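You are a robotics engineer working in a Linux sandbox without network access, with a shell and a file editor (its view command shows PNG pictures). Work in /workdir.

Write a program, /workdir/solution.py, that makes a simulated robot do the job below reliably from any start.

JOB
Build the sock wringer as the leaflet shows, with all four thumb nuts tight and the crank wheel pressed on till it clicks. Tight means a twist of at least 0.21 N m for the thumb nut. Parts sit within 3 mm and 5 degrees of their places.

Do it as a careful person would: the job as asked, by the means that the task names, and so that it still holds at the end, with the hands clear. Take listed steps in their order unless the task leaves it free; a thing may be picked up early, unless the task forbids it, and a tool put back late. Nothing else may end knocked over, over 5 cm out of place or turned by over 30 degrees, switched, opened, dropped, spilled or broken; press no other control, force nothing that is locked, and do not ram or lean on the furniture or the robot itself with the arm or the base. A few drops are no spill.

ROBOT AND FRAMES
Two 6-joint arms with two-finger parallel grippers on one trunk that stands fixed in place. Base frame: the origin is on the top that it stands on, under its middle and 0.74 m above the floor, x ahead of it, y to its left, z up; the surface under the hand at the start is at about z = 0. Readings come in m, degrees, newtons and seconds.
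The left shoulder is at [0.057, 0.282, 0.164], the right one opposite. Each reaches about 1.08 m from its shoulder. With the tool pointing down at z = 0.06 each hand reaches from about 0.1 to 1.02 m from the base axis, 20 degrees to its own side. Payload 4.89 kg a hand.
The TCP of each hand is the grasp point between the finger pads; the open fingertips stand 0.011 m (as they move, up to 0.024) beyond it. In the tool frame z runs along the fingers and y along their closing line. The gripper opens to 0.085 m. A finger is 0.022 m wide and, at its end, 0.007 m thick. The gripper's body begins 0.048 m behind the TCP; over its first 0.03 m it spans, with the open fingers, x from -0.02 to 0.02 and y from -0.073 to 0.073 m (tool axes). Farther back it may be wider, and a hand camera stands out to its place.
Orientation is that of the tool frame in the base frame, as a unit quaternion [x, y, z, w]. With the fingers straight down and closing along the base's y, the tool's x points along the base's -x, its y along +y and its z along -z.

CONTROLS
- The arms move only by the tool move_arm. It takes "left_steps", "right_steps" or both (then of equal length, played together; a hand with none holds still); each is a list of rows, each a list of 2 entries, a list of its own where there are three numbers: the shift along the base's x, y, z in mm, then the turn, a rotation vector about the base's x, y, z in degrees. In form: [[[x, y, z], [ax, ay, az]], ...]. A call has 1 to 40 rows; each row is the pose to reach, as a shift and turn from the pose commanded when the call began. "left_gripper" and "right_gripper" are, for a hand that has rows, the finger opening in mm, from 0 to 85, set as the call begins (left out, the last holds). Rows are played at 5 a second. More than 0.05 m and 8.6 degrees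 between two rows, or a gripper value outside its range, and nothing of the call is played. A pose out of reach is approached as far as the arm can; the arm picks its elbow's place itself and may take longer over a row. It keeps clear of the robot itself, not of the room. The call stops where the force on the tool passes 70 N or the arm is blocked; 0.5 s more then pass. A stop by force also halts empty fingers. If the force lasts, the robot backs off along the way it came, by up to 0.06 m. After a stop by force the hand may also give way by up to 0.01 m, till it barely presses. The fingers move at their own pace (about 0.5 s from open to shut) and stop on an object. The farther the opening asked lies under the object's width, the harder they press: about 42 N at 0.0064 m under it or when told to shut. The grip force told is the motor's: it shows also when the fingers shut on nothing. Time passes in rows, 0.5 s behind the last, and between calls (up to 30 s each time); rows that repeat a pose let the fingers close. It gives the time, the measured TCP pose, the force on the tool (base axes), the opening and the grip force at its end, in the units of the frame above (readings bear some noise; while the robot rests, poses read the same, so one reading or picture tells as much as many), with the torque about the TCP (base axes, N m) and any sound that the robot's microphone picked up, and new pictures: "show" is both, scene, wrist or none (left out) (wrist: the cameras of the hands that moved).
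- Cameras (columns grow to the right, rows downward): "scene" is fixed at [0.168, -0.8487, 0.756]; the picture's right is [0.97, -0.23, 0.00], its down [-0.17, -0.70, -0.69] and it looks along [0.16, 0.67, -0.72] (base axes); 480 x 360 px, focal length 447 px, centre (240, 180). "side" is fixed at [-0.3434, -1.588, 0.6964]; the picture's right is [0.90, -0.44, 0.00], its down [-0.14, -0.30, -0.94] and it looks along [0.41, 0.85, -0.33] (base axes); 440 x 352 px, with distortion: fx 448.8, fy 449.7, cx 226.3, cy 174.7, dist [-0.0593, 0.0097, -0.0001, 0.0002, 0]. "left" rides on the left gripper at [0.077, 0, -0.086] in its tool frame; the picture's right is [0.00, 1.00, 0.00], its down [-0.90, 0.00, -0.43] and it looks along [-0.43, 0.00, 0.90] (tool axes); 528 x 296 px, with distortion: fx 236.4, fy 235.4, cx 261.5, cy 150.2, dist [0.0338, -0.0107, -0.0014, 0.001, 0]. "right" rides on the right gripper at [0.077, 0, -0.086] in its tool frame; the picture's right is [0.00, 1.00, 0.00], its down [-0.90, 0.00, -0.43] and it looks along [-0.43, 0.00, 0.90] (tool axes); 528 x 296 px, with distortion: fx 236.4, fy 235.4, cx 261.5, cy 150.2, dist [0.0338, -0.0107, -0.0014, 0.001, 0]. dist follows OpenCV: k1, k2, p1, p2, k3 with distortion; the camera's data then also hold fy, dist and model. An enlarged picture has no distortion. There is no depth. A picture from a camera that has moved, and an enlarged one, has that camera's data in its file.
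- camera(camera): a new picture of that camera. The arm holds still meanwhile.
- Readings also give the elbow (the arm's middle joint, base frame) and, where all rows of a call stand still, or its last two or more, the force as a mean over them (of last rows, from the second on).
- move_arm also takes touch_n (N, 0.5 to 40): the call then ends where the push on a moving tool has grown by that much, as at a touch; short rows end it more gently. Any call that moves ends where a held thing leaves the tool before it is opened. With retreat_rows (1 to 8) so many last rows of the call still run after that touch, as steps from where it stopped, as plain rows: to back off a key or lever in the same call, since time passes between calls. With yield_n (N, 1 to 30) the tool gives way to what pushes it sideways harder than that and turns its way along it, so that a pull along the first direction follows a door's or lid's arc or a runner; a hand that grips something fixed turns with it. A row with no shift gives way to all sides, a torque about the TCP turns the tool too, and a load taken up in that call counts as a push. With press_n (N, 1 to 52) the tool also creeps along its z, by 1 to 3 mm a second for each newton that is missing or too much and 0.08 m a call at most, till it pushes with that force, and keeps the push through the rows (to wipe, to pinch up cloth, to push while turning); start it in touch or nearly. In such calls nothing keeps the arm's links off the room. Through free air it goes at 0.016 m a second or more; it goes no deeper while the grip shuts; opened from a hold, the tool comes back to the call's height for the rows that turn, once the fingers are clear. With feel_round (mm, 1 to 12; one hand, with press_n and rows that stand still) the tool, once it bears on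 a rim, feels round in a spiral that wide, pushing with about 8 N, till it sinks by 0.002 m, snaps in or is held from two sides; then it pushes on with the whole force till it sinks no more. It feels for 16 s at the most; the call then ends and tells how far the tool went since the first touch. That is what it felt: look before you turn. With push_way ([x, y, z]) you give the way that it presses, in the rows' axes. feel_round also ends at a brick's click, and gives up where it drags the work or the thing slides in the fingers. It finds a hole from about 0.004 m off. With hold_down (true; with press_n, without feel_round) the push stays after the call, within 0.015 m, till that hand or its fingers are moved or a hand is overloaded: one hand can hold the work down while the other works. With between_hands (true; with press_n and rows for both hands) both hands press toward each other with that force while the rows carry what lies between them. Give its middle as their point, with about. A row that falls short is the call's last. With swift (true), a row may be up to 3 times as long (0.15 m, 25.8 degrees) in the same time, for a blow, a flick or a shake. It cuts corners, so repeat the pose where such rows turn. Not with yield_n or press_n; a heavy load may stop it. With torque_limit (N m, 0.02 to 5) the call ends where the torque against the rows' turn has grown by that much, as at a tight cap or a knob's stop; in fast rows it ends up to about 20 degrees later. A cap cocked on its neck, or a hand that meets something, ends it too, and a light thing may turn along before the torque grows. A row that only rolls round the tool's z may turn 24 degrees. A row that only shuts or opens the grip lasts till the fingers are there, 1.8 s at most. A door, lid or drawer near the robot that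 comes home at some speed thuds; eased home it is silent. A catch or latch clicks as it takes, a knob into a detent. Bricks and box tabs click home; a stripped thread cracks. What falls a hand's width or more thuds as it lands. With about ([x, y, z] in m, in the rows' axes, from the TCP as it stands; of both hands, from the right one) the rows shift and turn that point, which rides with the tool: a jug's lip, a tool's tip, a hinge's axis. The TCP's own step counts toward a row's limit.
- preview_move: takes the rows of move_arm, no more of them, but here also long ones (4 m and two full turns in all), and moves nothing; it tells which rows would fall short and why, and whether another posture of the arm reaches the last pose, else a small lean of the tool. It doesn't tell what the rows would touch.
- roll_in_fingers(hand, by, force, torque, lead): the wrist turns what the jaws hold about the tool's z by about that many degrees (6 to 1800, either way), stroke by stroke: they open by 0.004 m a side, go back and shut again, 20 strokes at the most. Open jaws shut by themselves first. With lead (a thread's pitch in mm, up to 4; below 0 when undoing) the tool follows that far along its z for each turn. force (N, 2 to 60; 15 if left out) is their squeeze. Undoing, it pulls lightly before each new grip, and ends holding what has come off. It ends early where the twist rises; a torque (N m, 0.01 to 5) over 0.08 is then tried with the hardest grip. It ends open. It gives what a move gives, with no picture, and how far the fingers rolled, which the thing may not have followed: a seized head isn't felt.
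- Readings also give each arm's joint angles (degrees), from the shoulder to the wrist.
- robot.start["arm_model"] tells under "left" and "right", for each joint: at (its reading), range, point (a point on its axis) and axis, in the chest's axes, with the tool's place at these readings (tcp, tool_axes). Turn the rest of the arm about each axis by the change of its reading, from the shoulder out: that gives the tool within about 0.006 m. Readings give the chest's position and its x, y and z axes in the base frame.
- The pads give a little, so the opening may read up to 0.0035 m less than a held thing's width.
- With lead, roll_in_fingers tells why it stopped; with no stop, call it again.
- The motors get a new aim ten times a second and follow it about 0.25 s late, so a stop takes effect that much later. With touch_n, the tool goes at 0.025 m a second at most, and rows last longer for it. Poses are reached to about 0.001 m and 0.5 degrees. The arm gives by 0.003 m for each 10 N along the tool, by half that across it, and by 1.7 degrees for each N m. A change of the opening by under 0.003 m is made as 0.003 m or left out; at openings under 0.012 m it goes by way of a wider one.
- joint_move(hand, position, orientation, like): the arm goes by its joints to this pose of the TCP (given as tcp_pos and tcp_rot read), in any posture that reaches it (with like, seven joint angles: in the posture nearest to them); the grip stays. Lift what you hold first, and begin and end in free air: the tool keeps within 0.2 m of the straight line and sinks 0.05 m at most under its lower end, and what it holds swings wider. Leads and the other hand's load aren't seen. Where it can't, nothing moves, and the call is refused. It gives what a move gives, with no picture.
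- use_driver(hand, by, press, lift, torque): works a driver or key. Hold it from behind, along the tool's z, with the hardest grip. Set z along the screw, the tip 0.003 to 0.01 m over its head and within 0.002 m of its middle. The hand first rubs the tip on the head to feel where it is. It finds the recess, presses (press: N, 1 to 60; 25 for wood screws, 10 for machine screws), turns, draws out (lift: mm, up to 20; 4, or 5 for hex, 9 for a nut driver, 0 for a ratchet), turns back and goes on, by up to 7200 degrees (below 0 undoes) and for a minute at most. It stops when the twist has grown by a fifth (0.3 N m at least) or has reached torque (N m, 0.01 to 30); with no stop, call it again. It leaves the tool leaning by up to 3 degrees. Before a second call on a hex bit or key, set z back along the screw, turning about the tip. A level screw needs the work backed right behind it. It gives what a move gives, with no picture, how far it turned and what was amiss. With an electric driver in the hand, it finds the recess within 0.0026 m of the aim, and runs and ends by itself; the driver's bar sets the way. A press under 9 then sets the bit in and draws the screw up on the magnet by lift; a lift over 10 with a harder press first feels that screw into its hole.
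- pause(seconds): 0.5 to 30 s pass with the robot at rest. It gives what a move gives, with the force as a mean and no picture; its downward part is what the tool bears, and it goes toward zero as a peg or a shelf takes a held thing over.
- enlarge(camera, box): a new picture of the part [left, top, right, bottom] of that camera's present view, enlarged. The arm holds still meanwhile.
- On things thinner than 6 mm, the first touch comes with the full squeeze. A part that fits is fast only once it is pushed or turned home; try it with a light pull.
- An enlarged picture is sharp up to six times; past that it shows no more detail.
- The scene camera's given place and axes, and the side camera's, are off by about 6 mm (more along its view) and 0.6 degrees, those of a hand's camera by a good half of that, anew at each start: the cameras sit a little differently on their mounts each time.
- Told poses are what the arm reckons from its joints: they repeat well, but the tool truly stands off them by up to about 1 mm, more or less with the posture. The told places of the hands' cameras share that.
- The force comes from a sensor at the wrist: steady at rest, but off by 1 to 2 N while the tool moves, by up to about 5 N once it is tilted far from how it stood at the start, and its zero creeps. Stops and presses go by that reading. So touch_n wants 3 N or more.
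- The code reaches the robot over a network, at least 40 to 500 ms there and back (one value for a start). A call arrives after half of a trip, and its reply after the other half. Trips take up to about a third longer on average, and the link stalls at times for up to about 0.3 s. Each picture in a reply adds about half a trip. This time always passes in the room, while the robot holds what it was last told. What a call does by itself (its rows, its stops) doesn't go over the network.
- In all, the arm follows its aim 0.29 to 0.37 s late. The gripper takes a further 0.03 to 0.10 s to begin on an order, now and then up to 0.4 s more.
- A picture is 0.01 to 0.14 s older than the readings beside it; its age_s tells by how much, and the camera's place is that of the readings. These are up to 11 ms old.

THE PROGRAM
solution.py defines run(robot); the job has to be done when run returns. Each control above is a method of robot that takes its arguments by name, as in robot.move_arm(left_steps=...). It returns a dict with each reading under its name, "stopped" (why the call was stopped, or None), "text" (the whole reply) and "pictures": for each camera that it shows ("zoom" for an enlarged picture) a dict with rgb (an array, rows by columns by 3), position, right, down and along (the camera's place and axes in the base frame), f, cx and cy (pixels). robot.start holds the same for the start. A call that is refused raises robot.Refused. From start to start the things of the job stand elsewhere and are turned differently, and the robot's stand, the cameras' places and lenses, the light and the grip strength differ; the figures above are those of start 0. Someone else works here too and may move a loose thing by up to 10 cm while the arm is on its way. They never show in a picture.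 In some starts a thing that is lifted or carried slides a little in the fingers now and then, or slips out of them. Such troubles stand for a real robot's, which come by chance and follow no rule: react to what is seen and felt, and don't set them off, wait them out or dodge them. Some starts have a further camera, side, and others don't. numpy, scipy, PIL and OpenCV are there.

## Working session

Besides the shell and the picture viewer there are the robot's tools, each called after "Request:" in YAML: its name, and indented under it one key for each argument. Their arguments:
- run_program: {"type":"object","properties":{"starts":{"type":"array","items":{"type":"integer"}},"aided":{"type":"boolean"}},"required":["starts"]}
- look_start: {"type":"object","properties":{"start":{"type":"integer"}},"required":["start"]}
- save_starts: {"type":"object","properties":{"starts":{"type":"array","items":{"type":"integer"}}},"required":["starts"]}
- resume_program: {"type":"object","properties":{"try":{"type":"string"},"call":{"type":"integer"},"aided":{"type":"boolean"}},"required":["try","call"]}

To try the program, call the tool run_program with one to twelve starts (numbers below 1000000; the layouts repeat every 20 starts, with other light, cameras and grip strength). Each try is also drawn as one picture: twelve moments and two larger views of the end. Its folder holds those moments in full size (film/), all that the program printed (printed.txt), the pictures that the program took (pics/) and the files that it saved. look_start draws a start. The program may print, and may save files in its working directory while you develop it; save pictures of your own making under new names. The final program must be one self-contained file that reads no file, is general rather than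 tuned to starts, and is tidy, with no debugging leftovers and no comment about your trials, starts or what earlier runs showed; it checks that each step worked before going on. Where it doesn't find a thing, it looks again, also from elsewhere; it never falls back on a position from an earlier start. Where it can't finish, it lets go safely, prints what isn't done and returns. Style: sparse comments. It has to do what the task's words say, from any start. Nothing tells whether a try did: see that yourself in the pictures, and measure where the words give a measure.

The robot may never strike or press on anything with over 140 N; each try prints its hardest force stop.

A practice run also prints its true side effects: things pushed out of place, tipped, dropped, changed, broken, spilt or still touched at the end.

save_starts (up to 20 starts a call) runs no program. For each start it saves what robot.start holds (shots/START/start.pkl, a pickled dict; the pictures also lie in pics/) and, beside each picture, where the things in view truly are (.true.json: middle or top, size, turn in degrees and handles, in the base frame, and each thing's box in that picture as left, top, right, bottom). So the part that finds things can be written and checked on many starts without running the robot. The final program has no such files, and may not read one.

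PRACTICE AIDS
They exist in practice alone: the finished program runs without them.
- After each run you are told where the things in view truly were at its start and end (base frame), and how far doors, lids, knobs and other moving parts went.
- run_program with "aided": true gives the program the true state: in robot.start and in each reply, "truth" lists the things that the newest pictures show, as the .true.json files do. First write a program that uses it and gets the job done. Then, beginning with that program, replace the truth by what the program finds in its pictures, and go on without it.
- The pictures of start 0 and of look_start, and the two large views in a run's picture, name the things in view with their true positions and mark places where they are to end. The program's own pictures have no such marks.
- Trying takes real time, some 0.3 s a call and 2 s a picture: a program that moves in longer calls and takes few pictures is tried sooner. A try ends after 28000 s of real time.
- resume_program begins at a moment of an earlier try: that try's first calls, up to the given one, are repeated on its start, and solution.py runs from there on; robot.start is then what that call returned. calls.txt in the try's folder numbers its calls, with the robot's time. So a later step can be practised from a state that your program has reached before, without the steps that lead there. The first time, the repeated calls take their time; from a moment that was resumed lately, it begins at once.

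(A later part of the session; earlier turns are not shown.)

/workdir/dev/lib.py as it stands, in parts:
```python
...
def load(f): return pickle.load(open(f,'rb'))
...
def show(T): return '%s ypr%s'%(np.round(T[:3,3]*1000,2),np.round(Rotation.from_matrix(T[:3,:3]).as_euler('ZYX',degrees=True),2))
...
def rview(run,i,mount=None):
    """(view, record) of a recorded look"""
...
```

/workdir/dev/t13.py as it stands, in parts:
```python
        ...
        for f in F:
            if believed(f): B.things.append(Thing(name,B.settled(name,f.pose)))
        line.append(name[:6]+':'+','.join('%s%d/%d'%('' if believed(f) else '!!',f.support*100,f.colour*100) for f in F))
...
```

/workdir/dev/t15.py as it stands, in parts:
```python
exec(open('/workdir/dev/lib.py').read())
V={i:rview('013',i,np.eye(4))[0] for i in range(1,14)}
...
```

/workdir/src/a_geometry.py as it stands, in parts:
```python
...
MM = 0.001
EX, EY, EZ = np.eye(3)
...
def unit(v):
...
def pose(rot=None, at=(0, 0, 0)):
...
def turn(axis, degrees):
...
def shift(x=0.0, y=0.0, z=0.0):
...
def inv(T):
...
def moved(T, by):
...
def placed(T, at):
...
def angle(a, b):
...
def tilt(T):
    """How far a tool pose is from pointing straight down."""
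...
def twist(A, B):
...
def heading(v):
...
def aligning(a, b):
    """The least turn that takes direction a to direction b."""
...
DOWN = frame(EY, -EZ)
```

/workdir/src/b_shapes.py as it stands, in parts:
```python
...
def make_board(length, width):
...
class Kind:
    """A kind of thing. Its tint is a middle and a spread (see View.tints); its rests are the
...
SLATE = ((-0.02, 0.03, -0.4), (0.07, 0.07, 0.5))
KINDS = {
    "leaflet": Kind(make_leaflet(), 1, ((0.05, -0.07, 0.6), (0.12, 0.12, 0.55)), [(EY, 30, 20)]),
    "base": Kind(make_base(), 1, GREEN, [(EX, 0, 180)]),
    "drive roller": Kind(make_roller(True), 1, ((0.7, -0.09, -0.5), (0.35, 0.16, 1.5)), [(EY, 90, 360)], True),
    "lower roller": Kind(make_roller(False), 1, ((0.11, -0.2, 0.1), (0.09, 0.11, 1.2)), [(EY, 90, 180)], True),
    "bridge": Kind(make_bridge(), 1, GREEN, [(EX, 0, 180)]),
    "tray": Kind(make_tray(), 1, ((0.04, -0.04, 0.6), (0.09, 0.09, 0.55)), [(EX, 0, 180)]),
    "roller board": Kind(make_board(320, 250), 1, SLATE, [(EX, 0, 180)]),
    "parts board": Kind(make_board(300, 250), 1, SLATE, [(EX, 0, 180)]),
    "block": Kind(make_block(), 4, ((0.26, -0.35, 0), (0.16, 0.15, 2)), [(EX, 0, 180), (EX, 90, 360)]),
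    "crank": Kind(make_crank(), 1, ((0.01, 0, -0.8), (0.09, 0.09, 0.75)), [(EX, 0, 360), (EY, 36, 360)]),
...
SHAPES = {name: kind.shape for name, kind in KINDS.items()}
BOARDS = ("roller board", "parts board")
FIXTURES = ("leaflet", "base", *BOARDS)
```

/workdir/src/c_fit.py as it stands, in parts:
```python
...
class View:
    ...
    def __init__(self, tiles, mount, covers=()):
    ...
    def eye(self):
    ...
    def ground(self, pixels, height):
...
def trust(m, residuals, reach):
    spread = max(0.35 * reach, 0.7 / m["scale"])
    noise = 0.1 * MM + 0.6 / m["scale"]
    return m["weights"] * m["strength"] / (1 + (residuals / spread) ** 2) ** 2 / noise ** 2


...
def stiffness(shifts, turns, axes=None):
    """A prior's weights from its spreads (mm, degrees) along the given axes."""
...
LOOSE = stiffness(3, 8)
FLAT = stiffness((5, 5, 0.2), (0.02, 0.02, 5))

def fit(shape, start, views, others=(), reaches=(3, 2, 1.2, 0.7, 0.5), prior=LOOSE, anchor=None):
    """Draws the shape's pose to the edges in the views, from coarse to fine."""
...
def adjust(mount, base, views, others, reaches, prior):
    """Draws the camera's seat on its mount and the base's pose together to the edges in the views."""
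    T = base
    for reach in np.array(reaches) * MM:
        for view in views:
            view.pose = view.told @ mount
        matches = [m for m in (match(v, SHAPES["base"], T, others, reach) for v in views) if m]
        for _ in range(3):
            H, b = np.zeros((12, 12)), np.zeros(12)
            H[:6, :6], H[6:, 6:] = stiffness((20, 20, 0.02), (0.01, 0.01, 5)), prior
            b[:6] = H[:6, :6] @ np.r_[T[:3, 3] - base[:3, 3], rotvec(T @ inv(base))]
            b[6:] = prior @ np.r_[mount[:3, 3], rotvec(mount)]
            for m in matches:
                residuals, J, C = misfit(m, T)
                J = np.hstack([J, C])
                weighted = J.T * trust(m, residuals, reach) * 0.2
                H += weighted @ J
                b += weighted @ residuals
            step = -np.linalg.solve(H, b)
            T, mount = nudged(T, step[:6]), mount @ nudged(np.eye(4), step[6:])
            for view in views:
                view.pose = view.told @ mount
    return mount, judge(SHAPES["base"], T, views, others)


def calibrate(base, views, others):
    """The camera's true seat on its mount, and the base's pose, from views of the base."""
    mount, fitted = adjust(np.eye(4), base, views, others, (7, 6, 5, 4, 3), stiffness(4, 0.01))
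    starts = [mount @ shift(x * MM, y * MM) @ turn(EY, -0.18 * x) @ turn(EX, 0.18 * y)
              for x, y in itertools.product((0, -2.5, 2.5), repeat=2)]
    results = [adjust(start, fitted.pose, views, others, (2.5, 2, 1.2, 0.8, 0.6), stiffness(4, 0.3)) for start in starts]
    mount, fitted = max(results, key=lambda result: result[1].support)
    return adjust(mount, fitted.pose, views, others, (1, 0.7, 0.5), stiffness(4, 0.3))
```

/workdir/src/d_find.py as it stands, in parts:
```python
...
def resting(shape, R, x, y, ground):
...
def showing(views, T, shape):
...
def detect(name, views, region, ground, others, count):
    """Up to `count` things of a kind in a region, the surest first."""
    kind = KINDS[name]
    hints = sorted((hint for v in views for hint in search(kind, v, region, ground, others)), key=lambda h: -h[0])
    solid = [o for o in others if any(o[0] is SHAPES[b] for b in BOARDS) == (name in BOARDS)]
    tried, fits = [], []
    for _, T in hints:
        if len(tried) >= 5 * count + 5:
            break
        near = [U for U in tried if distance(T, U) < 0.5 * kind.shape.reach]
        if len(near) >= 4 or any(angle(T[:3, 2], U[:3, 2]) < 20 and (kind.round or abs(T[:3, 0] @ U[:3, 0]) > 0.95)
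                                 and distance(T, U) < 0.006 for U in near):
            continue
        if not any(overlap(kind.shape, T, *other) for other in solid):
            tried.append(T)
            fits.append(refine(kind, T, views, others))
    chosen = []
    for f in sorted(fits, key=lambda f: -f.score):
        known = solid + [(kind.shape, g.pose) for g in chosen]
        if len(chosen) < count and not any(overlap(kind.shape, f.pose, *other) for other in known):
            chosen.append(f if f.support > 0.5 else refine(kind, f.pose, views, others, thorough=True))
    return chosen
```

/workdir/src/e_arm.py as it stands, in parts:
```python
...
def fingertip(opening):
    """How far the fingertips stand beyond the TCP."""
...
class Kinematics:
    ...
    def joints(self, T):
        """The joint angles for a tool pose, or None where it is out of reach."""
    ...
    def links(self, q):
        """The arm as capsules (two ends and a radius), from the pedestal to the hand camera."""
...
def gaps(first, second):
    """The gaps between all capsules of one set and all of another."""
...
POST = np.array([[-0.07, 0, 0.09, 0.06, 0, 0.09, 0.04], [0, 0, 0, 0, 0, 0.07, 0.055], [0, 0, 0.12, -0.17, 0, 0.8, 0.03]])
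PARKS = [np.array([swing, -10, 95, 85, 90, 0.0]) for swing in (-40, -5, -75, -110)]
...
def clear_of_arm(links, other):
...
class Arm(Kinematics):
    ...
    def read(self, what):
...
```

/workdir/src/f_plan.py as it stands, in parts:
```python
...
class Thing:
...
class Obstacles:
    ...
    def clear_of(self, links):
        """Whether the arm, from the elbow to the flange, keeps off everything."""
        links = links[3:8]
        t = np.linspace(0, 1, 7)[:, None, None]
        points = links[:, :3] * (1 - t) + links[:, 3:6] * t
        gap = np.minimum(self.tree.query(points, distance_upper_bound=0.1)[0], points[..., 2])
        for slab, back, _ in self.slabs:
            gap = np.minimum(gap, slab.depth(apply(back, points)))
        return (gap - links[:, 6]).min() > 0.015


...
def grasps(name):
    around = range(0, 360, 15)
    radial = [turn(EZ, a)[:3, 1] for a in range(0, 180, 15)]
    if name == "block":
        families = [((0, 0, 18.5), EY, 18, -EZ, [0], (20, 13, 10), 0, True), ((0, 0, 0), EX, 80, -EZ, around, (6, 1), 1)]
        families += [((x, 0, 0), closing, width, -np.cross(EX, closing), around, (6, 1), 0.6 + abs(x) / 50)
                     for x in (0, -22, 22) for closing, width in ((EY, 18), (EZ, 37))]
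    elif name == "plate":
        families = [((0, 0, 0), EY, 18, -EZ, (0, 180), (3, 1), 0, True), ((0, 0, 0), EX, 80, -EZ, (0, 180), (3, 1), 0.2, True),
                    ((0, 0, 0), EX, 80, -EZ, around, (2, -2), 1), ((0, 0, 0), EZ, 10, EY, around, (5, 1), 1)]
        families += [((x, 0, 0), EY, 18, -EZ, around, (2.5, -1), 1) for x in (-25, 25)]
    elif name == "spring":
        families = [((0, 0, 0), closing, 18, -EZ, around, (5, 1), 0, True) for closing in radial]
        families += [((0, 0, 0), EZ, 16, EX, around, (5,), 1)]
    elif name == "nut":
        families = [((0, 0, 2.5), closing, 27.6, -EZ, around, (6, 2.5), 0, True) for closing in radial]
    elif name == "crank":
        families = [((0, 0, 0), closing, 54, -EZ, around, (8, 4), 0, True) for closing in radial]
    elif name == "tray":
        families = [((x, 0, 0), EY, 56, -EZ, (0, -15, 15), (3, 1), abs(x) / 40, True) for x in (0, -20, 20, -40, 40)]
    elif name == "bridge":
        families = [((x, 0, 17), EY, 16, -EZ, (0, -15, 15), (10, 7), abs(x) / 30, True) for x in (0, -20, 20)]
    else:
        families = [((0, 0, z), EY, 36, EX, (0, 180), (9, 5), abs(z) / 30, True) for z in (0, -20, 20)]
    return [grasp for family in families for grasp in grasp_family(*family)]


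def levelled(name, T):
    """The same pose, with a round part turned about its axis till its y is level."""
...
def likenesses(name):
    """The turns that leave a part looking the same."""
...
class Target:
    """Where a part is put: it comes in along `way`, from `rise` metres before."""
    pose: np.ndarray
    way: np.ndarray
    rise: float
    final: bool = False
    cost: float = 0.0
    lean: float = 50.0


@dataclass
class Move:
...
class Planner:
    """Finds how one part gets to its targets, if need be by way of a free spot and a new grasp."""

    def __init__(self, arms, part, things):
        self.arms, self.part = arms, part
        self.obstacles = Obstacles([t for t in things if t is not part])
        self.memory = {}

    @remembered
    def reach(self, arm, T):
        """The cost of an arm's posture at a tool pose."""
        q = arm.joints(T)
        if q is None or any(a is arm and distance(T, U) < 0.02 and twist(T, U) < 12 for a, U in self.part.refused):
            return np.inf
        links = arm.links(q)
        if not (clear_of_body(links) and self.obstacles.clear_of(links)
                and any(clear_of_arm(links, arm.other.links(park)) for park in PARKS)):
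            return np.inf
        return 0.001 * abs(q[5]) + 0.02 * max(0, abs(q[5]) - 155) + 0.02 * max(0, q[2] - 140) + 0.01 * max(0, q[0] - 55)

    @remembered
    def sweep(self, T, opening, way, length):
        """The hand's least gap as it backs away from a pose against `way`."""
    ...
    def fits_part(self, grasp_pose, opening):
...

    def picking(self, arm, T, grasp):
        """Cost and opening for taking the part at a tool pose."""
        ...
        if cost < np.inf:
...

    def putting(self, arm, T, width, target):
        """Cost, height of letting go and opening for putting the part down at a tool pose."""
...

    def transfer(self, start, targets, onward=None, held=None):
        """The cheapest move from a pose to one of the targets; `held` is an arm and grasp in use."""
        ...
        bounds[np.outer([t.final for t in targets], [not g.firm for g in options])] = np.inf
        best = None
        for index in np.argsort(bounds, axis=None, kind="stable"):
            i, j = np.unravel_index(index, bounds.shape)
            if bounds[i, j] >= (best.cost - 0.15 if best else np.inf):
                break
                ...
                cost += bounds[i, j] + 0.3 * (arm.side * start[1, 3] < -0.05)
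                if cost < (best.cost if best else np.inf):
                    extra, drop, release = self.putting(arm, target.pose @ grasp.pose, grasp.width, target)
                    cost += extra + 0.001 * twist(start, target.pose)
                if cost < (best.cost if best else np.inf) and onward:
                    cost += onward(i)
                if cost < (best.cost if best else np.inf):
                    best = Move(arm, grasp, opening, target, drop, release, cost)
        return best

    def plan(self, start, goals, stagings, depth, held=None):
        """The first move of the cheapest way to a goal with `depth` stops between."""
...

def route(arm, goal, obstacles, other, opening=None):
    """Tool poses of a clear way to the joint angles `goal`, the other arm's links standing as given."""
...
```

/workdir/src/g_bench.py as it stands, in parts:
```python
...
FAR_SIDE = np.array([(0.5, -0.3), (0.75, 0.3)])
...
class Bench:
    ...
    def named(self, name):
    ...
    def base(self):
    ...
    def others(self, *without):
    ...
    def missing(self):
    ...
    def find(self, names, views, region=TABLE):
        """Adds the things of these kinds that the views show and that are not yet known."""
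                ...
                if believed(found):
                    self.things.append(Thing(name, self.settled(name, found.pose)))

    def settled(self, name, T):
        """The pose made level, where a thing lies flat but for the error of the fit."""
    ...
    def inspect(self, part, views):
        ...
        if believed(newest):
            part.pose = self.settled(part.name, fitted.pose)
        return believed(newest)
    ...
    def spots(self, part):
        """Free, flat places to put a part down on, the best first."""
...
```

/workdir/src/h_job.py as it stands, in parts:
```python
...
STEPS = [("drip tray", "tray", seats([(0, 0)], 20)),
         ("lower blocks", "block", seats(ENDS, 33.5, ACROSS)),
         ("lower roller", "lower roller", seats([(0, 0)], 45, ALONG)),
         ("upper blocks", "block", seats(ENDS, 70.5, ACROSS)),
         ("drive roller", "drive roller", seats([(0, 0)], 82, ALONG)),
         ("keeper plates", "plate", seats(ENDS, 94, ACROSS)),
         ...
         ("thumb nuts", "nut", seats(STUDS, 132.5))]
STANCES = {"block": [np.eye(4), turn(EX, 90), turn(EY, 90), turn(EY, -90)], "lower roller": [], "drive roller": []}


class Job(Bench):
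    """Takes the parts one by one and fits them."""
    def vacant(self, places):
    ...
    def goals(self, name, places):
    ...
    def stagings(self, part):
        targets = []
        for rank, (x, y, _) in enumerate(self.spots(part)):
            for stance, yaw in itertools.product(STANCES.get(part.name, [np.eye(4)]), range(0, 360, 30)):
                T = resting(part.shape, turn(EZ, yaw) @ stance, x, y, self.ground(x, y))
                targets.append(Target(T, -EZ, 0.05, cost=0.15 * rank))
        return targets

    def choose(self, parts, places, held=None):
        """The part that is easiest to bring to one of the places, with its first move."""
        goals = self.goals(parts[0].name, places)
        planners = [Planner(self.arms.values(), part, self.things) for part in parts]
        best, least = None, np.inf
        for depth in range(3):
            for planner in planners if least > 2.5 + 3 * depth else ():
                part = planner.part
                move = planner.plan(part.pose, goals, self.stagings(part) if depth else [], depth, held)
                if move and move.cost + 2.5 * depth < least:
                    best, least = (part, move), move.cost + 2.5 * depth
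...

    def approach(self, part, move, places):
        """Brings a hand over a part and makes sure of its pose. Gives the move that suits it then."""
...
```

```bash
cd /workdir; cat > dev/t17.py <<'E'
exec(open('/workdir/dev/lib.py').read())
# offline: rebuild the scene from run 013 and try the planner
V={i:rview('013',i,np.eye(4))[0] for i in range(1,14)}
class R: start=load('/workdir/runs/013_start0/start.pkl')
J=Job(R)
J.find(['leaflet'],[V[1]],FAR_SIDE); J.find(['base'],[V[i] for i in (2,3,4,5)])
for ids in ([6,7,8,9,4,5],[10,11,12,13,2,3]):
    m,f=calibrate(J.base.pose,[V[i] for i in ids],[]); J.base.pose=f.pose
J.find(J.missing(),[V[i] for i in (2,3,4,5)])
for t in J.things: print(t.name,show(t.pose))
pickle.dump([(t.name,t.pose) for t in J.things],open(f'data/scene0.pkl','wb'))
E
cat > dev/t18.py <<'E'
exec(open('/workdir/dev/lib.py').read())
# offline planning of the whole job on saved scenes
for s in sys.argv[1:]:
    class R: start=load(f'/workdir/shots/{s}/start.pkl')
    J=Job(R); J.things=[Thing(*t) for t in load(f'data/scene{s}.pkl')]
    if not J.named('leaflet'): J.things.append(Thing('leaflet',shift(.595,J.base.pose[1,3],.129)@turn(EY,30)))
    out=[]; t0=time.time()
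    for title,name,places in STEPS:
        for it in range(12):
            parts=[t for t in J.named(name) if t.loose]
            if not J.vacant(places) or not parts: break
            t=time.time(); part,m=J.choose(parts,places); t=time.time()-t
            if m is None: out.append('NO-PLAN '+name+' '+' '.join(show(p.pose) for p in parts)); [J.things.remove(p) for p in parts]; break
            out.append('%s%s%s%.1f%s%s'%(name[:5],'' if m.target.final else '>',m.arm.name[0].upper(),m.cost,'d%d'%(m.drop*1000) if m.drop else '','(%.0fs)'%t if t>1.5 else ''))
            part.pose=levelled(name,m.target.pose)
            if m.target.final: part.seat=inv(J.base.pose)@part.pose
    print(s,'%.0fs'%(time.time()-t0),' '.join(out),flush=True)
E
python3 dev/t17.py && python3 dev/t18.py 0
```

```text
leaflet [ 595.13 -137.7   129.12] ypr[-0.07 30.   -0.  ]
base [ 340.09 -141.73    0.12] ypr[-82.89  -0.     0.  ]
drive roller [ 289.2  -428.64   21.78] ypr[-90.03  89.23   0.  ]
lower roller [ 220.04 -433.31   20.12] ypr[  89.14   87.47 -180.  ]
bridge [ 377.54 -425.54   12.75] ypr[-90.03  -0.12  -0.01]
tray [ 476.95 -390.19   11.19] ypr[-89.89   1.11  -4.86]
roller board [ 349.56 -435.2     3.71] ypr[0.02 0.   0.01]
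parts board [344.29 154.76   3.63] ypr[-0.08 -0.    0.01]
block [444.54  73.29  26.5 ] ypr[-0.05 -0.   -0.  ]
block [444.68 181.3   26.5 ] ypr[-0.13 -0.    0.  ]
block [424.66 130.35  26.5 ] ypr[30.18 -0.   -0.  ]
block [410.67 267.92  26.5 ] ypr[-25.82   0.     0.  ]
crank [ 486.23 -515.35   26.  ] ypr[-172.18    0.     -0.  ]
nut [157.78 283.55   7.5 ] ypr[-0. -0.  0.]
nut [222.51 124.67  15.5 ] ypr[0. 0. 0.]
nut [222.64 244.91  15.5 ] ypr[ 0. -0.  0.]
nut [394.92  19.64   9.37] ypr[-92.96  32.76  -0.  ]
spring [381.68 191.73  16.  ] ypr[ 0. -0.  0.]
spring [479.65 278.26  16.  ] ypr[ 0. -0. -0.]
spring [309.61 207.56  16.  ] ypr[ 0. -0.  0.]
spring [304.64 115.72  16.  ] ypr[-0. -0.  0.]
plate [344.47  94.42  12.17] ypr[-89.89   0.08   2.26]
plate [331.3  281.42  11.42] ypr[87.7  11.24  0.77]
0 289s NO-PLAN tray [ 476.95 -390.19   11.19] ypr[-89.89   1.11  -4.86] NO-PLAN block [444.54  73.29  26.5 ] ypr[-0.05 -0.   -0.  ] [444.68 181.3   26.5 ] ypr[-0.13 -0.    0.  ] [424.66 130.35  26.5 ] ypr[30.18 -0.   -0.  ] [410.67 267.92  26.5 ] ypr[-25.82   0.     0.  ] NO-PLAN lower roller [ 220.04 -433.31   20.12] ypr[  89.14   87.47 -180.  ] driveL1.5 plateL0.7 plateR1.9d10 sprinL0.1(2s) sprinL0.1 sprinL0.1 sprinL0.3 bridgR0.8 nutL0.2(3s) nutR0.6(2s) nutR1.7 nut>R1.7 nutL0.1
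```

```bash
cd /workdir; cat > dev/t19.py <<'E'
exec(open('/workdir/dev/lib.py').read())
class R: start=load(f'/workdir/shots/0/start.pkl')
J=Job(R); J.things=[Thing(*t) for t in load(f'data/scene0.pkl')]
for title,name,places in STEPS[:3]:
    part=J.named(name)[0]; P=Planner(J.arms.values(),part,J.things); goal=J.goals(name,places)[0]; arm=J.arms['right']
    for g in [g for g in grasps(name) if g.firm and tilt(goal.pose@g.pose)<10][:6]:
        U=goal.pose@g.pose; T=part.pose@g.pose; w=round(g.width*1000)
        print(name,show(g.pose),'reach %.2f'%P.reach(arm,U),'put gap %.1f'%(1000*P.sweep(U,w,-EZ,goal.rise)),'rel %.1f'%(1000*P.sweep(U,w+12,U[:3,2],.06)),'fits',P.fits_part(g.pose,w+12),'pick %.1f'%(1000*P.sweep(T,w+12,T[:3,2],.1)),P.picking(arm,T,g))
E
python3 dev/t19.py
```

```text
tray [ 0.    0.   16.55] ypr[180.   0. 180.] reach 0.11 put gap 2.3 rel 5.0 fits True pick 1.4 (inf, 0.0)
tray [ 0.    0.   16.55] ypr[  0.   0. 180.] reach 0.07 put gap 2.3 rel 5.0 fits True pick 1.4 (inf, 0.0)
tray [ 0.    0.   18.55] ypr[180.   0. 180.] reach 0.11 put gap 4.3 rel 5.0 fits True pick 2.8 (inf, 0.0)
tray [ 0.    0.   18.55] ypr[  0.   0. 180.] reach 0.07 put gap 4.3 rel 5.0 fits True pick 2.8 (inf, 0.0)
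tray [-20.     0.    16.55] ypr[180.   0. 180.] reach 0.11 put gap 2.3 rel 5.0 fits True pick -1.5 (inf, 0.0)
tray [-20.     0.    16.55] ypr[  0.   0. 180.] reach 0.07 put gap 2.3 rel 5.0 fits True pick -1.5 (inf, 0.0)
block [ 0.    0.   22.67] ypr[180.   0. 180.] reach inf put gap -2.0 rel -2.0 fits True pick 5.0 (np.float64(0.11925010326183313), 0.03)
block [ 0.    0.   22.67] ypr[  0.   0. 180.] reach inf put gap -2.0 rel -2.0 fits True pick 5.0 (np.float64(0.4207498967381669), 0.03)
block [ 0.    0.   29.67] ypr[180.   0. 180.] reach inf put gap 3.2 rel 3.2 fits True pick 5.0 (np.float64(0.11925010326183318), 0.03)
block [ 0.    0.   29.67] ypr[  0.   0. 180.] reach inf put gap 3.2 rel 3.2 fits True pick 5.0 (np.float64(0.4207498967381668), 0.03)
block [ 0.    0.   32.67] ypr[180.   0. 180.] reach inf put gap 5.0 rel 5.0 fits True pick 5.0 (np.float64(0.11925010326183319), 0.03)
block [ 0.    0.   32.67] ypr[  0.   0. 180.] reach inf put gap 5.0 rel 5.0 fits True pick 5.0 (np.float64(0.4207498967381668), 0.03)
lower roller [-13.85   0.     0.  ] ypr[ 0. 90.  0.] reach 0.11 put gap 5.0 rel 5.0 fits True pick 4.7 (inf, 0.0)
lower roller [-13.85   0.     0.  ] ypr[180. -90.   0.] reach 0.07 put gap 5.0 rel 5.0 fits True pick 4.7 (inf, 0.0)
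lower roller [-17.85   0.     0.  ] ypr[ 0. 90.  0.] reach 0.11 put gap 5.0 rel 5.0 fits True pick 5.0 (inf, 0.0)
lower roller [-17.85   0.     0.  ] ypr[180. -90.   0.] reach 0.07 put gap 5.0 rel 5.0 fits True pick 5.0 (inf, 0.0)
lower roller [-13.85   0.   -20.  ] ypr[ 0. 90.  0.] reach 0.11 put gap 5.0 rel 5.0 fits True pick 5.0 (inf, 0.0)
lower roller [-13.85   0.   -20.  ] ypr[180. -90.   0.] reach 0.07 put gap 5.0 rel 5.0 fits True pick 5.0 (inf, 0.0)<sys>:0: UserWarning: Gimbal lock detected. Setting third angle to zero since it is not possible to uniquely determine all angles.
```

```bash
cd /workdir; sed -i 's/links = links\[3:8\]/links = links[3:7]/; s/"""Whether the arm, from the elbow to the flange, keeps off everything."""/"""Whether the arm, from the elbow to the wrist, keeps off everything."""/' src/f_plan.py; cat > dev/t19.py <<'E'
exec(open('/workdir/dev/lib.py').read())
class R: start=load(f'/workdir/shots/0/start.pkl')
J=Job(R); J.things=[Thing(*t) for t in load(f'data/scene0.pkl')]
print(J.arms['right'].limits.T)
for title,name,places in STEPS[0:3:2]:
  for arm in J.arms.values():
    part=J.named(name)[0]; P=Planner(J.arms.values(),part,J.things)
    for g in [g for g in grasps(name) if g.firm and tilt(part.pose@g.pose)<10][:2]:
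        T=part.pose@g.pose; q=arm.joints(T); print(name,arm.name,q)
        if q is not None:
            L=arm.links(q); print('  post',gaps(L[2:],POST).min(),'self',gaps(L[:3],L[5:]).round(3).min(1),P.obstacles.clear_of(L),[clear_of_arm(L, arm.other.links(park)) for park in PARKS],P.picking(arm,T,g))
E
python3 dev/t19.py
```

```text
[[-167.  -92.    5.  -63. -167. -172.]
 [ 167.  109.  161.  270.  167.  172.]]
tray right [-14.5151   9.8439 131.2615 136.1259  90.1522  75.3372]
  post 0.2057990504375841 self [0.221 0.234 0.201] True [np.True_, np.True_, np.True_, np.True_] (inf, 0.0)
tray right [ -14.5151    9.8439  131.2615  136.1259   90.1522 -104.6628]
  post 0.2057990504375841 self [0.221 0.234 0.201] True [np.True_, np.True_, np.True_, np.True_] (inf, 0.0)
tray left None
tray left None
lower roller right None
lower roller right None
lower roller left [ 70.7699  64.3136  35.6987  97.6372  90.8683 -20.0701]
  post 0.009393811870619835 self [0.661 0.674 0.298] True [np.False_, np.False_, np.False_, np.False_] (inf, 0.0)
lower roller left [ 70.7699  64.3136  35.6987  97.6372  90.8683 159.9299]
  post 0.009393811870619835 self [0.661 0.674 0.298] True [np.False_, np.False_, np.False_, np.False_] (inf, 0.0)
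```

```bash
cd /workdir; python3 - <<'E'
p='src/f_plan.py'; s=open(p).read()
s=s.replace('''(0, -15, 15), (3, 1), abs(x) / 40, True)''','''(0, -15, 15), (3, 1, -0.5), abs(x) / 40, True)''')
s=s.replace('''        families = [((0, 0, z), EY, 36, EX, (0, 180), (9, 5), abs(z) / 30, True) for z in (0, -20, 20)]
''','''        families = [((0, 0, z), closing, 36, np.cross(closing, EZ), (0, 180, 12, -12, 168, 192), (9, 5), abs(z) / 30, True)
                    for z in (0, -20, 20) for closing in radial]
''')
s=s.replace('''    cost: float = 0.0
    lean: float = 50.0
''','''    cost: float = 0.0
    lean: float = 50.0
    upright: bool = False
''')
s=s.replace('''                if cost < (best.cost if best else np.inf):
                    extra, drop, release = self.putting(arm, target.pose @ grasp.pose, grasp.width, target)
                    cost += extra + 0.001 * twist(start, target.pose)
                if cost < (best.cost if best else np.inf) and onward:
                    cost += onward(i)
                if cost < (best.cost if best else np.inf):
                    best = Move(arm, grasp, opening, target, drop, release, cost)
        return best
''','''                cost += 0.001 * twist(start, target.pose)
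                if cost < least and target.upright:
                    cost += 0.3 * self.onward(levelled(self.part.name, target.pose))
                if cost < least:
                    extra, drop, release = self.putting(arm, target.pose @ grasp.pose, grasp.width, target)
                    if cost + extra < least:
                        best, least = Move(arm, grasp, opening, target, drop, release, cost + extra), cost + extra
        return best
''')
s=s.replace('''        best = None
        for index in np.argsort(bounds, axis=None, kind="stable"):''','''        best, least = None, np.inf
        for index in np.argsort(bounds, axis=None, kind="stable"):''')
s=s.replace("if bounds[i, j] >= (best.cost - 0.15 if best else np.inf):","if bounds[i, j] >= 0.85 * least - 0.2:")
s=s.replace("def transfer(self, start, targets, onward=None, held=None):","def transfer(self, start, targets, held=None):")
i=s.index("    def plan(self, start"); j=s.index("def route(")
s=s[:i]+'''    @remembered
    def onward(self, start):
        move = self.transfer(start, self.goals)
        return move.cost if move else np.inf


'''+s[j:]
s=s.replace('''    def __init__(self, arms, part, things):
        self.arms, self.part = arms, part''','''    def __init__(self, arms, part, things, goals):
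        self.arms, self.part, self.goals = arms, part, goals''')
s=s.replace('''    def picking(self, arm, T, grasp):''','''    @remembered
    def picking(self, arm, T, grasp):''')
open(p,'w').write(s)

p='src/h_job.py'; s=open(p).read()
s=s.replace('''STANCES = {"block": [np.eye(4), turn(EX, 90), turn(EY, 90), turn(EY, -90)], "lower roller": [], "drive roller": []}
''','''# How else than upright a part may be put down, with the effort of righting it from there.
STANCES = {"block": [(turn(EX, 90), 6.5), (turn(EX, -90), 6.5), (turn(EY, 90), 6), (turn(EY, -90), 6)]}
''')
s=s.replace('''        for rank, (x, y, _) in enumerate(self.spots(part)):
            for stance, yaw in itertools.product(STANCES.get(part.name, [np.eye(4)]), range(0, 360, 30)):
                T = resting(part.shape, turn(EZ, yaw) @ stance, x, y, self.ground(x, y))
                targets.append(Target(T, -EZ, 0.05, cost=0.15 * rank))
''','''        stances = [] if "roller" in part.name else [(same, 0) for same in likenesses(part.name) if same[0, 0] > 0.99]
        for rank, (x, y, _) in enumerate(self.spots(part)):
            for (stance, effort), yaw in itertools.product(stances + STANCES.get(part.name, []), range(0, 360, 30)):
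                T = resting(part.shape, turn(EZ, yaw) @ stance, x, y, self.ground(x, y))
                targets.append(Target(T, -EZ, 0.05, cost=2.5 + effort + 0.15 * rank, upright=not effort))
''')
i=s.index("        goals = self.goals(parts[0].name, places)"); j=s.index("    def approach(")
s=s[:i]+'''        goals = self.goals(parts[0].name, places)
        planners = [Planner(self.arms.values(), part, self.things, goals) for part in parts]
        options = [(p.part, p.transfer(p.part.pose, goals, held)) for p in planners]
        if not any(move and move.cost < 3.5 for _, move in options):
            options += [(p.part, p.transfer(p.part.pose, self.stagings(p.part), held)) for p in planners]
        return min((option for option in options if option[1]), key=lambda option: option[1].cost, default=(None, None))

'''+s[j:]
open(p,'w').write(s)

p='src/g_bench.py'; s=open(p).read()
i=s.index("    def settled("); j=s.index("    def calibrate(")
s=s[:i]+'''    def settled(self, name, fitted, views, others):
        """A fitted pose, laid flat on the ground if the views bear that out as well."""
        shape, T = SHAPES[name], fitted.pose
        views = showing(views, T, shape)
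        if KINDS[name].round and abs(T[2, 2]) < 0.7:
            up = unit(EZ - T[2, 2] * T[:3, 2])
        else:
            k = np.argmax(np.abs(T[2, :3]))
            up = T[:3, k] * np.sign(T[2, k])
        if views and angle(up, EZ) < 15 and name not in FIXTURES:
            sight = sum(unit(v.eye - T[:3, 3]) for v in views)
            flat = resting(shape, aligning(up, EZ) @ T, *T[:2, 3], self.ground(*T[:2, 3]))
            flat = moved(flat, sight * (1, 1, 0) * (flat[2, 3] - T[2, 3]) / sight[2])
            flat = fit(shape, flat, views, others, (2, 1.2, 0.7, 0.5), FLAT)
            T = flat.pose if flat.support > 0.9 * fitted.support else T
        return levelled(name, T)

'''+s[j:]
s=s.replace("self.settled(name, found.pose)","self.settled(name, found, views, self.others())")
s=s.replace("self.settled(part.name, fitted.pose)","self.settled(part.name, fitted, views, others)")
open(p,'w').write(s)
p='src/c_fit.py'; s=open(p).read()
s=s.replace("FLAT = stiffness((5, 5, 0.2), (0.02, 0.02, 5))","FLAT = stiffness((5, 5, 0.03), (0.01, 0.01, 5))")
open(p,'w').write(s)
E
sed -i 's/B.settled(name,f.pose)/B.settled(name,f,vs,B.others())/' dev/t13.py
python3 dev/t17.py && python3 dev/t18.py 0
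```

```text
leaflet [ 595.64 -138.75  129.1 ] ypr[ 0.11 30.    0.  ]
base [ 340.08 -141.73    0.  ] ypr[-82.89  -0.     0.  ]
drive roller [ 289.13 -436.23   21.51] ypr[  89.48   88.24 -180.  ]
lower roller [ 220.76 -431.67   22.73] ypr[ 88.94  86.56 180.  ]
bridge [ 377.52 -425.57   12.44] ypr[-90.03  -0.04   0.16]
tray [ 477.09 -384.8     8.29] ypr[-90.08   0.61   6.02]
roller board [ 525.95 -435.23    4.  ] ypr[-0.13 -0.    0.  ]
parts board [345.27 154.53   4.  ] ypr[-0.11 -0.    0.  ]
block [444.49  73.33  26.48] ypr[-0.09 -0.   -0.  ]
block [444.51 180.92  26.49] ypr[-0.02 -0.    0.  ]
block [424.58 130.24  26.49] ypr[30.15 -0.   -0.  ]
block [410.47 267.01  26.49] ypr[-26.06  -0.     0.  ]
crank [ 486.35 -515.5    26.  ] ypr[-172.92   -0.      0.  ]
nut [157.83 283.62   7.5 ] ypr[ 0.  0. -0.]
nut [222.84 124.19  15.5 ] ypr[-0.  0. -0.]
nut [222.63 244.93  14.09] ypr[ 0.   -0.9   0.21]
nut [394.89  19.61   9.14] ypr[-92.72  32.07   0.  ]
spring [479.64 278.24  14.97] ypr[ 0.   -0.84 -0.67]
spring [381.67 191.73  14.79] ypr[-0.   -0.35  0.08]
spring [309.58 207.38  15.99] ypr[ 0. -0.  0.]
spring [304.6  115.5   15.99] ypr[ 0. -0.  0.]
plate [344.45  94.42  12.05] ypr[-89.88   0.08   2.21]
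plate [331.28 281.4   11.31] ypr[87.71 11.21  0.74]
0 20s NO-PLAN tray [ 477.09 -384.8     8.29] ypr[-90.08   0.61   6.02] blockL0.5 blockL0.5 NO-PLAN lower roller [ 220.76 -431.67   22.73] ypr[ 88.94  86.56 180.  ] blockL0.3 blockL0.2 driveR1.1 plateL0.8 plateR2.0d10 sprinL0.2(2s) sprinL0.2 sprinL0.4 sprinL0.5 bridgR0.8 nutL0.2(4s) nutR0.9(4s) nutR1.7(2s) nut>R4.4(2s) nutL0.2
```

```bash
cd /workdir; python3 - <<'E'
p='src/b_shapes.py'; s=open(p).read()
boards='''    "roller board": Kind(make_board(320, 250), 1, SLATE, [(EX, 0, 180)]),
    "parts board": Kind(make_board(300, 250), 1, SLATE, [(EX, 0, 180)]),
'''
s=s.replace(boards,'')
s=s.replace('''    "drive roller": Kind(''',boards+'''    "drive roller": Kind(''')
open(p,'w').write(s)
p='src/d_find.py'; s=open(p).read()
s=s.replace('''    solid = [o for o in others if any(o[0] is SHAPES[b] for b in BOARDS) == (name in BOARDS)]
''','''    solid = [o for o in others if name in BOARDS or all(o[0] is not SHAPES[b] for b in BOARDS)]
''')
open(p,'w').write(s)
p='src/g_bench.py'; s=open(p).read()
s=s.replace('''            sight = sum(unit(v.eye - T[:3, 3]) for v in views)
            flat = resting(shape, aligning(up, EZ) @ T, *T[:2, 3], self.ground(*T[:2, 3]))
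            flat = moved(flat, sight * (1, 1, 0) * (flat[2, 3] - T[2, 3]) / sight[2])
            flat = fit(shape, flat, views, others, (2, 1.2, 0.7, 0.5), FLAT)
            T = flat.pose if flat.support > 0.9 * fitted.support else T
''','''            sight = sum(unit(v.eye - T[:3, 3]) for v in views)
            flat = resting(shape, aligning(up, EZ) @ T, *T[:2, 3], self.ground(*T[:2, 3]))
            sunk = flat[2, 3] - T[2, 3]
            flat = fit(shape, moved(flat, sight * (1, 1, 0) * sunk / sight[2]), views, others, (2, 1.2, 0.7, 0.5), FLAT)
            if flat.support > 0.85 * fitted.support or angle(up, EZ) < 2.5 and abs(sunk) < 2 * MM:
                T = flat.pose
''')
open(p,'w').write(s)
p='src/c_fit.py'; s=open(p).read()
s=s.replace('''    noise = 0.1 * MM + 0.6 / m["scale"]
    return m["weights"] * m["strength"] / (1 + (residuals / spread) ** 2) ** 2 / noise ** 2''','''    noise = 0.1 * MM + 0.6 / m["scale"]
    shared = min(1.0, 30 / len(residuals))
    return shared * m["weights"] * m["strength"] / (1 + (residuals / spread) ** 2) ** 2 / noise ** 2''')
s=s.replace("weighted = J.T * trust(m, residuals, reach) * 0.2","weighted = J.T * trust(m, residuals, reach) * 2")
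open(p,'w').write(s)
E
cat > dev/t20.py <<'E'
exec(open('/workdir/dev/lib.py').read())
_r=refine
def refine(kind,T,*a,**k):
    f=_r(kind,T,*a,**k); print('   ',show(T),'->',show(f.pose),'%.2f %.2f %d'%(f.support,f.colour,f.count)); return f
V={i:rview('013',i,np.eye(4))[0] for i in range(1,14)}
class R: start=load('/workdir/runs/013_start0/start.pkl')
J=Job(R); J.things=[Thing(*t) for t in load(f'data/scene0.pkl')[:2]]
for ids in ([6,7,8,9,4,5],[10,11,12,13,2,3]):
    m,f=calibrate(J.base.pose,[V[i] for i in ids],[]); print(show(m))
J.find(BOARDS,[V[i] for i in (2,3,4,5)])
E
python3 dev/t20.py
```

```text
[-1.92  2.69  2.9 ] ypr[ 0.17  0.17 -0.1 ]
[-1.26  3.58  2.52] ypr[ 0.1  -0.02 -0.03]
    [348.15 145.15   4.  ] ypr[0. 0. 0.] -> [355.48 154.69   4.  ] ypr[-0.11 -0.   -0.  ] 0.41 0.69 282
    [ 346.58 -429.45    4.  ] ypr[0. 0. 0.] -> [ 347.32 -434.93    4.  ] ypr[-0.  0.  0.] 0.46 0.45 200
    [ 357.69 -425.73    4.  ] ypr[5. 0. 0.] -> [ 357.19 -434.43    4.  ] ypr[-0.32 -0.   -0.  ] 0.41 0.44 198
    [350.3  151.06   4.  ] ypr[0. 0. 0.] -> [355.49 154.71   4.  ] ypr[-0.11 -0.   -0.  ] 0.41 0.69 282
    [ 468.84 -436.23    4.  ] ypr[-5.  0.  0.] -> [ 464.14 -435.12    4.  ] ypr[-0.15 -0.    0.  ] 0.39 0.52 181
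    [ 391.77 -425.82    4.  ] ypr[0. 0. 0.] -> [ 396.16 -434.69    4.  ] ypr[-0.37 -0.   -0.  ] 0.41 0.49 176
    [ 474.58 -442.07    4.  ] ypr[-10.   0.   0.] -> [ 466.28 -437.51    4.  ] ypr[-2.4  0.   0. ] 0.24 0.57 183
    [325.38 200.12   4.  ] ypr[-90.   0.   0.] -> [318.96 190.32   4.  ] ypr[-89.95   0.     0.  ] 0.27 0.62 228
    [ 515.61 -442.81    4.  ] ypr[-5.  0.  0.] -> [ 526.91 -435.24    4.  ] ypr[-0.11 -0.    0.  ] 0.40 0.55 103
    [331.76 154.25   4.  ] ypr[0. 0. 0.] -> [337.96 154.56   4.  ] ypr[-0.09 -0.    0.  ] 0.43 0.65 214
    [355.48 154.69   4.  ] ypr[-0.11 -0.   -0.  ] -> [355.53 154.71   4.  ] ypr[-0.11 -0.   -0.  ] 0.41 0.69 282
    [ 382.83 -430.58    4.  ] ypr[0. 0. 0.] -> [ 381.51 -434.72    4.  ] ypr[-0.4 -0.  -0. ] 0.38 0.46 189
    [ 334.49 -427.63    4.  ] ypr[0. 0. 0.] -> [ 355.57 -434.43    4.  ] ypr[-0.51  0.   -0.  ] 0.38 0.44 198
    [ 439.19 -431.06    4.  ] ypr[0. 0. 0.] -> [ 440.53 -435.04    4.  ] ypr[-0.17 -0.    0.  ] 0.35 0.51 184
    [ 460.67 -431.33    4.  ] ypr[0. 0. 0.] -> [ 454.13 -435.08    4.  ] ypr[-0.12 -0.    0.  ] 0.40 0.52 178
    [ 477.15 -442.6     4.  ] ypr[-10.   0.   0.] -> [ 471.49 -445.06    4.  ] ypr[-9.69  0.    0.  ] 0.13 0.60 162
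    [ 334.4 -459.9    4. ] ypr[-90.   0.   0.] -> [ 334.99 -460.4     4.  ] ypr[-90.22  -0.     0.  ] 0.34 0.49 144
    [ 308.65 -428.42    4.  ] ypr[0. 0. 0.] -> [ 309.96 -434.94    4.  ] ypr[0.04 0.   0.  ] 0.46 0.51 134
    [ 481.22 -435.93    4.  ] ypr[0. 0. 0.] -> [ 485.87 -435.14    4.  ] ypr[-0.01  0.    0.  ] 0.34 0.57 149
    [ 534.29 -477.88    4.  ] ypr[-90.   0.   0.] -> [ 532.06 -474.66    4.  ] ypr[-95.47  -0.     0.  ] 0.10 0.58 115
    [ 564.63 -594.99    4.  ] ypr[-90.   0.   0.] -> [ 575.25 -591.92    4.  ] ypr[-90.02  -0.    -0.  ] 0.26 0.52 77
    [ 309.96 -434.94    4.  ] ypr[0.04 0.   0.  ] -> [ 309.98 -434.95    4.  ] ypr[0.04 0.   0.  ] 0.46 0.51 134
```

```bash
cd /workdir; python3 - <<'E'
p='src/b_shapes.py'; s=open(p).read()
a='''    "roller board": Kind(make_board(320, 250), 1, SLATE, [(EX, 0, 180)]),
'''
b='''    "parts board": Kind(make_board(300, 250), 1, SLATE, [(EX, 0, 180)]),
'''
s=s.replace(a+b,b+a)
open(p,'w').write(s)
p='src/d_find.py'; s=open(p).read()
s=s.replace('''    for f in sorted(fits, key=lambda f: -f.score):''','''    for f in sorted(fits, key=lambda f: -f.support * f.count ** 0.5 if name in FIXTURES else -f.score):''')
s=s.replace("if len(tried) >= 5 * count + 5:","if len(tried) >= 5 * count + (15 if name in BOARDS else 5):")
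open(p,'w').write(s)
E
python3 dev/t17.py && python3 dev/t18.py 0
```

```text
leaflet [ 595.73 -138.99  129.1 ] ypr[ 0.13 30.    0.  ]
base [ 340.08 -141.74    0.  ] ypr[-82.89  -0.     0.  ]
parts board [344.08 155.04   4.  ] ypr[ 0.09 -0.    0.  ]
roller board [ 347.36 -435.07    4.  ] ypr[0.08 0.   0.  ]
drive roller [ 290.17 -425.28   25.98] ypr[ 89.68  90.   180.  ]
lower roller [ 221.75 -425.41   26.  ] ypr[  89.9   90.  -180. ]
bridge [ 377.5  -425.36   13.  ] ypr[-90.02  -0.    -0.  ]
tray [ 476.72 -388.27   12.29] ypr[-89.69   1.83  -5.28]
block [444.44 181.08  26.5 ] ypr[-0.05 -0.   -0.  ]
block [444.52  73.34  26.5 ] ypr[-0.06 -0.   -0.  ]
block [424.56 130.29  26.5 ] ypr[30.15 -0.   -0.  ]
block [410.22 267.41  26.5 ] ypr[-25.85  -0.     0.  ]
crank [ 486.4  -515.47   26.  ] ypr[-172.9   -0.     0. ]
nut [157.86 283.61   7.5 ] ypr[ 0.  0. -0.]
nut [222.83 124.22  15.5 ] ypr[ 0. -0. -0.]
nut [222.49 244.48  15.5 ] ypr[ 0.  0. -0.]
nut [394.93  19.67   9.3 ] ypr[-93.42  33.01   0.  ]
spring [479.27 277.99  16.  ] ypr[ 0.  0. -0.]
spring [381.48 191.51  16.  ] ypr[ 0. -0.  0.]
spring [309.6  207.38  16.  ] ypr[-0. -0.  0.]
spring [304.63 115.52  16.  ] ypr[ 0. -0.  0.]
plate [344.35  94.43  12.99] ypr[-89.9   0.    0. ]
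plate [331.33 281.63  11.  ] ypr[87.71 11.2   1.37]
0 18s trayR1.5 blockL0.5 blockL0.5 NO-PLAN lower roller [ 221.75 -425.41   26.  ] ypr[  89.9   90.  -180. ] blockL0.3 blockL0.2 driveR1.1 plateL0.7 plateR2.0d10 sprinL0.2 sprinL0.2 sprinL0.2 sprinL0.3 bridgR0.8 nutL0.2(4s) nutR0.6(3s) nutR1.7(2s) nut>R4.4(2s) nutL0.2
```

```bash
cd /workdir; cat > dev/t19.py <<'E'
exec(open('/workdir/dev/lib.py').read())
class R: start=load(f'/workdir/shots/0/start.pkl')
J=Job(R); J.things=[Thing(*t) for t in load(f'data/scene0.pkl')]
for title,name,places in STEPS[2:3]:
  for arm in [J.arms['right']]:
    part=J.named(name)[0]; P=Planner(J.arms.values(),part,J.things,[])
    for g in [g for g in grasps(name) if g.cost==0 and tilt(part.pose@g.pose)<35][::2]:
        T=part.pose@g.pose; q=arm.joints(T)
        if q is not None:
            L=arm.links(q); print(T[:3,2].round(2),q.round(),'post %.3f'%gaps(L[2:],POST).min(),'self',gaps(L[:3],L[5:]).round(3).min(1),P.obstacles.clear_of(L),P.picking(arm,T,g),P.sweep(T,48,T[:3,2],.1),P.reach(arm,T@shift(z=-.1)))
E
python3 dev/t19.py
```

```text
[-0.5   0.   -0.87] [ -29.  -14.  150.  109.  104. -115.] post 0.193 self [0.049 0.051 0.075] True (inf, 0.0) -0.012217910831877874 0.11118421333348592
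[-0.49  0.21 -0.85] [ -39.  -13.  149.  105.   98. -123.] post 0.218 self [0.05  0.046 0.067] True (inf, 0.0) -0.012246936664290362 0.12095774674697923
[-0.49 -0.21 -0.85] [ -18.  -13.  151.  113.  110. -107.] post 0.191 self [0.049 0.056 0.084] True (inf, 0.0) -0.012179209721994492 0.10036566281078238
[-0.26  0.   -0.97] [ -37.  -34.  158.  113.   99. -126.] post 0.080 self [0.024 0.021 0.045] True (inf, 0.0) 0.0002573803776662609 0.1958417790246662
[-0.25  0.21 -0.94] [ -50.  -32.  157.  106.   93. -137.] post 0.109 self [0.025 0.016 0.037] True (inf, 0.0) -0.0016675608921935016 0.18066788381991106
[-0.25 -0.21 -0.94] [ -24.  -30.  159.  120.  107. -114.] post 0.109 self [0.024 0.029 0.044] True (inf, 0.0) -0.0015488775816537882 0.1939581680301805
```

```bash
cd /workdir; cat > dev/t19.py <<'E'
exec(open('/workdir/dev/lib.py').read())
class R: start=load(f'/workdir/shots/0/start.pkl')
J=Job(R); J.things=[Thing(*t) for t in load(f'data/scene0.pkl')]
arm=J.arms['right']; part=J.named('lower roller')[0]; P=Planner(J.arms.values(),part,J.things,[])
for dy in (0,-0.03):
 for a in (0,5,10,15):
  row=''
  for b in (-30,-20,-10,0,10,20,30):
    R=turn(EY,a)@turn(EX,b)@turn(EZ,90)@DOWN; T=placed(R,part.pose[:3,3]+(0,dy,0))@shift(z=.007-fingertip(.036)); q=arm.joints(T)
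    if q is None: row+='      -      '; continue
    L=arm.links(q); row+=' %3.0f/%3.0f/%4.1f'%(q[2],1000*gaps(L[:3],L[5:]).min(),1000*P.sweep(T,48,T[:3,2],.1))
  print(dy,a,row)
for s in range(20):
    S=load(f'data/scene{s}.pkl'); print(s,[ (np.round(T[:2,3]*1000),round(heading(T[:3,2]))) for n,T in S if 'roller' in n and 'board' not in n])
E
python3 dev/t19.py | sed 's/array//g'
```

```text
0 0       -            -            -            -            -       160/-36/ 5.0 159/-25/ 5.0
0 5       -            -            -            -       161/-10/ 5.0 159/-12/ 5.0 157/ -6/ 2.0
0 10       -            -            -       161/ 10/ 5.0 159/  5/ 4.4 157/  6/ 1.1 155/ 10/-1.6
0 15  159/ 27/-3.9 159/ 25/-2.5 159/ 24/-0.4 158/ 21/ 1.5 157/ 17/-0.3 155/ 16/-2.3 154/ 18/-4.2
-0.03 0       -            -            -            -            -       159/-15/ 5.0      -      
-0.03 5       -            -            -            -       160/  2/ 5.0 158/  6/ 5.0 155/ 16/ 2.1
-0.03 10       -            -            -       161/ 20/ 5.0 158/ 20/ 4.4 156/ 24/ 0.9 153/ 30/-1.8
-0.03 15       -            -       160/ 26/-0.4 158/ 29/ 1.4 156/ 31/-0.4 154/ 33/-2.2 151/ 38/-4.3
0 [(([ 290., -425.]), -90), (([ 222., -425.]), -90)]
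1 [(([ 288., -428.]), -90), (([ 218., -429.]), 90)]
2 [(([ 289., -323.]), 89), (([ 221., -321.]), 90)]
3 [(([ 287., -425.]), -90), (([ 216., -432.]), 90)]
4 [(([ 290., -327.]), 90), (([ 222., -326.]), 90)]
5 [(([ 289., -424.]), -90), (([ 220., -427.]), 90)]
6 [(([ 294., -428.]), -90), (([ 225., -433.]), 91)]
7 [(([ 283., -432.]), 90), (([ 211., -436.]), 90)]
8 [(([ 283., -375.]), -90), (([ 213., -380.]), 91)]
9 [(([ 292., -326.]), 90), (([ 223., -355.]), 90)]
10 [(([ 294., -423.]), -90), (([ 224., -430.]), 90)]
11 [(([ 293., -425.]), -90), (([ 222., -430.]), 90)]
12 [(([ 291., -277.]), 90), (([ 219., -274.]), 90)]
13 [(([ 293., -431.]), -90), (([ 223., -433.]), 90)]
14 [(([ 289., -328.]), -90), (([ 219., -332.]), 91)]
15 [(([ 291., -424.]), -90), (([ 221., -431.]), 91)]
16 [(([ 286., -431.]), -91), (([ 216., -428.]), 90)]
17 [(([ 288., -428.]), -90), (([ 219., -429.]), 90)]
18 [(([ 286., -427.]), -90), (([ 215., -431.]), 90)]
19 [(([ 294., -330.]), 90), (([ 224., -333.]), 91)]
```

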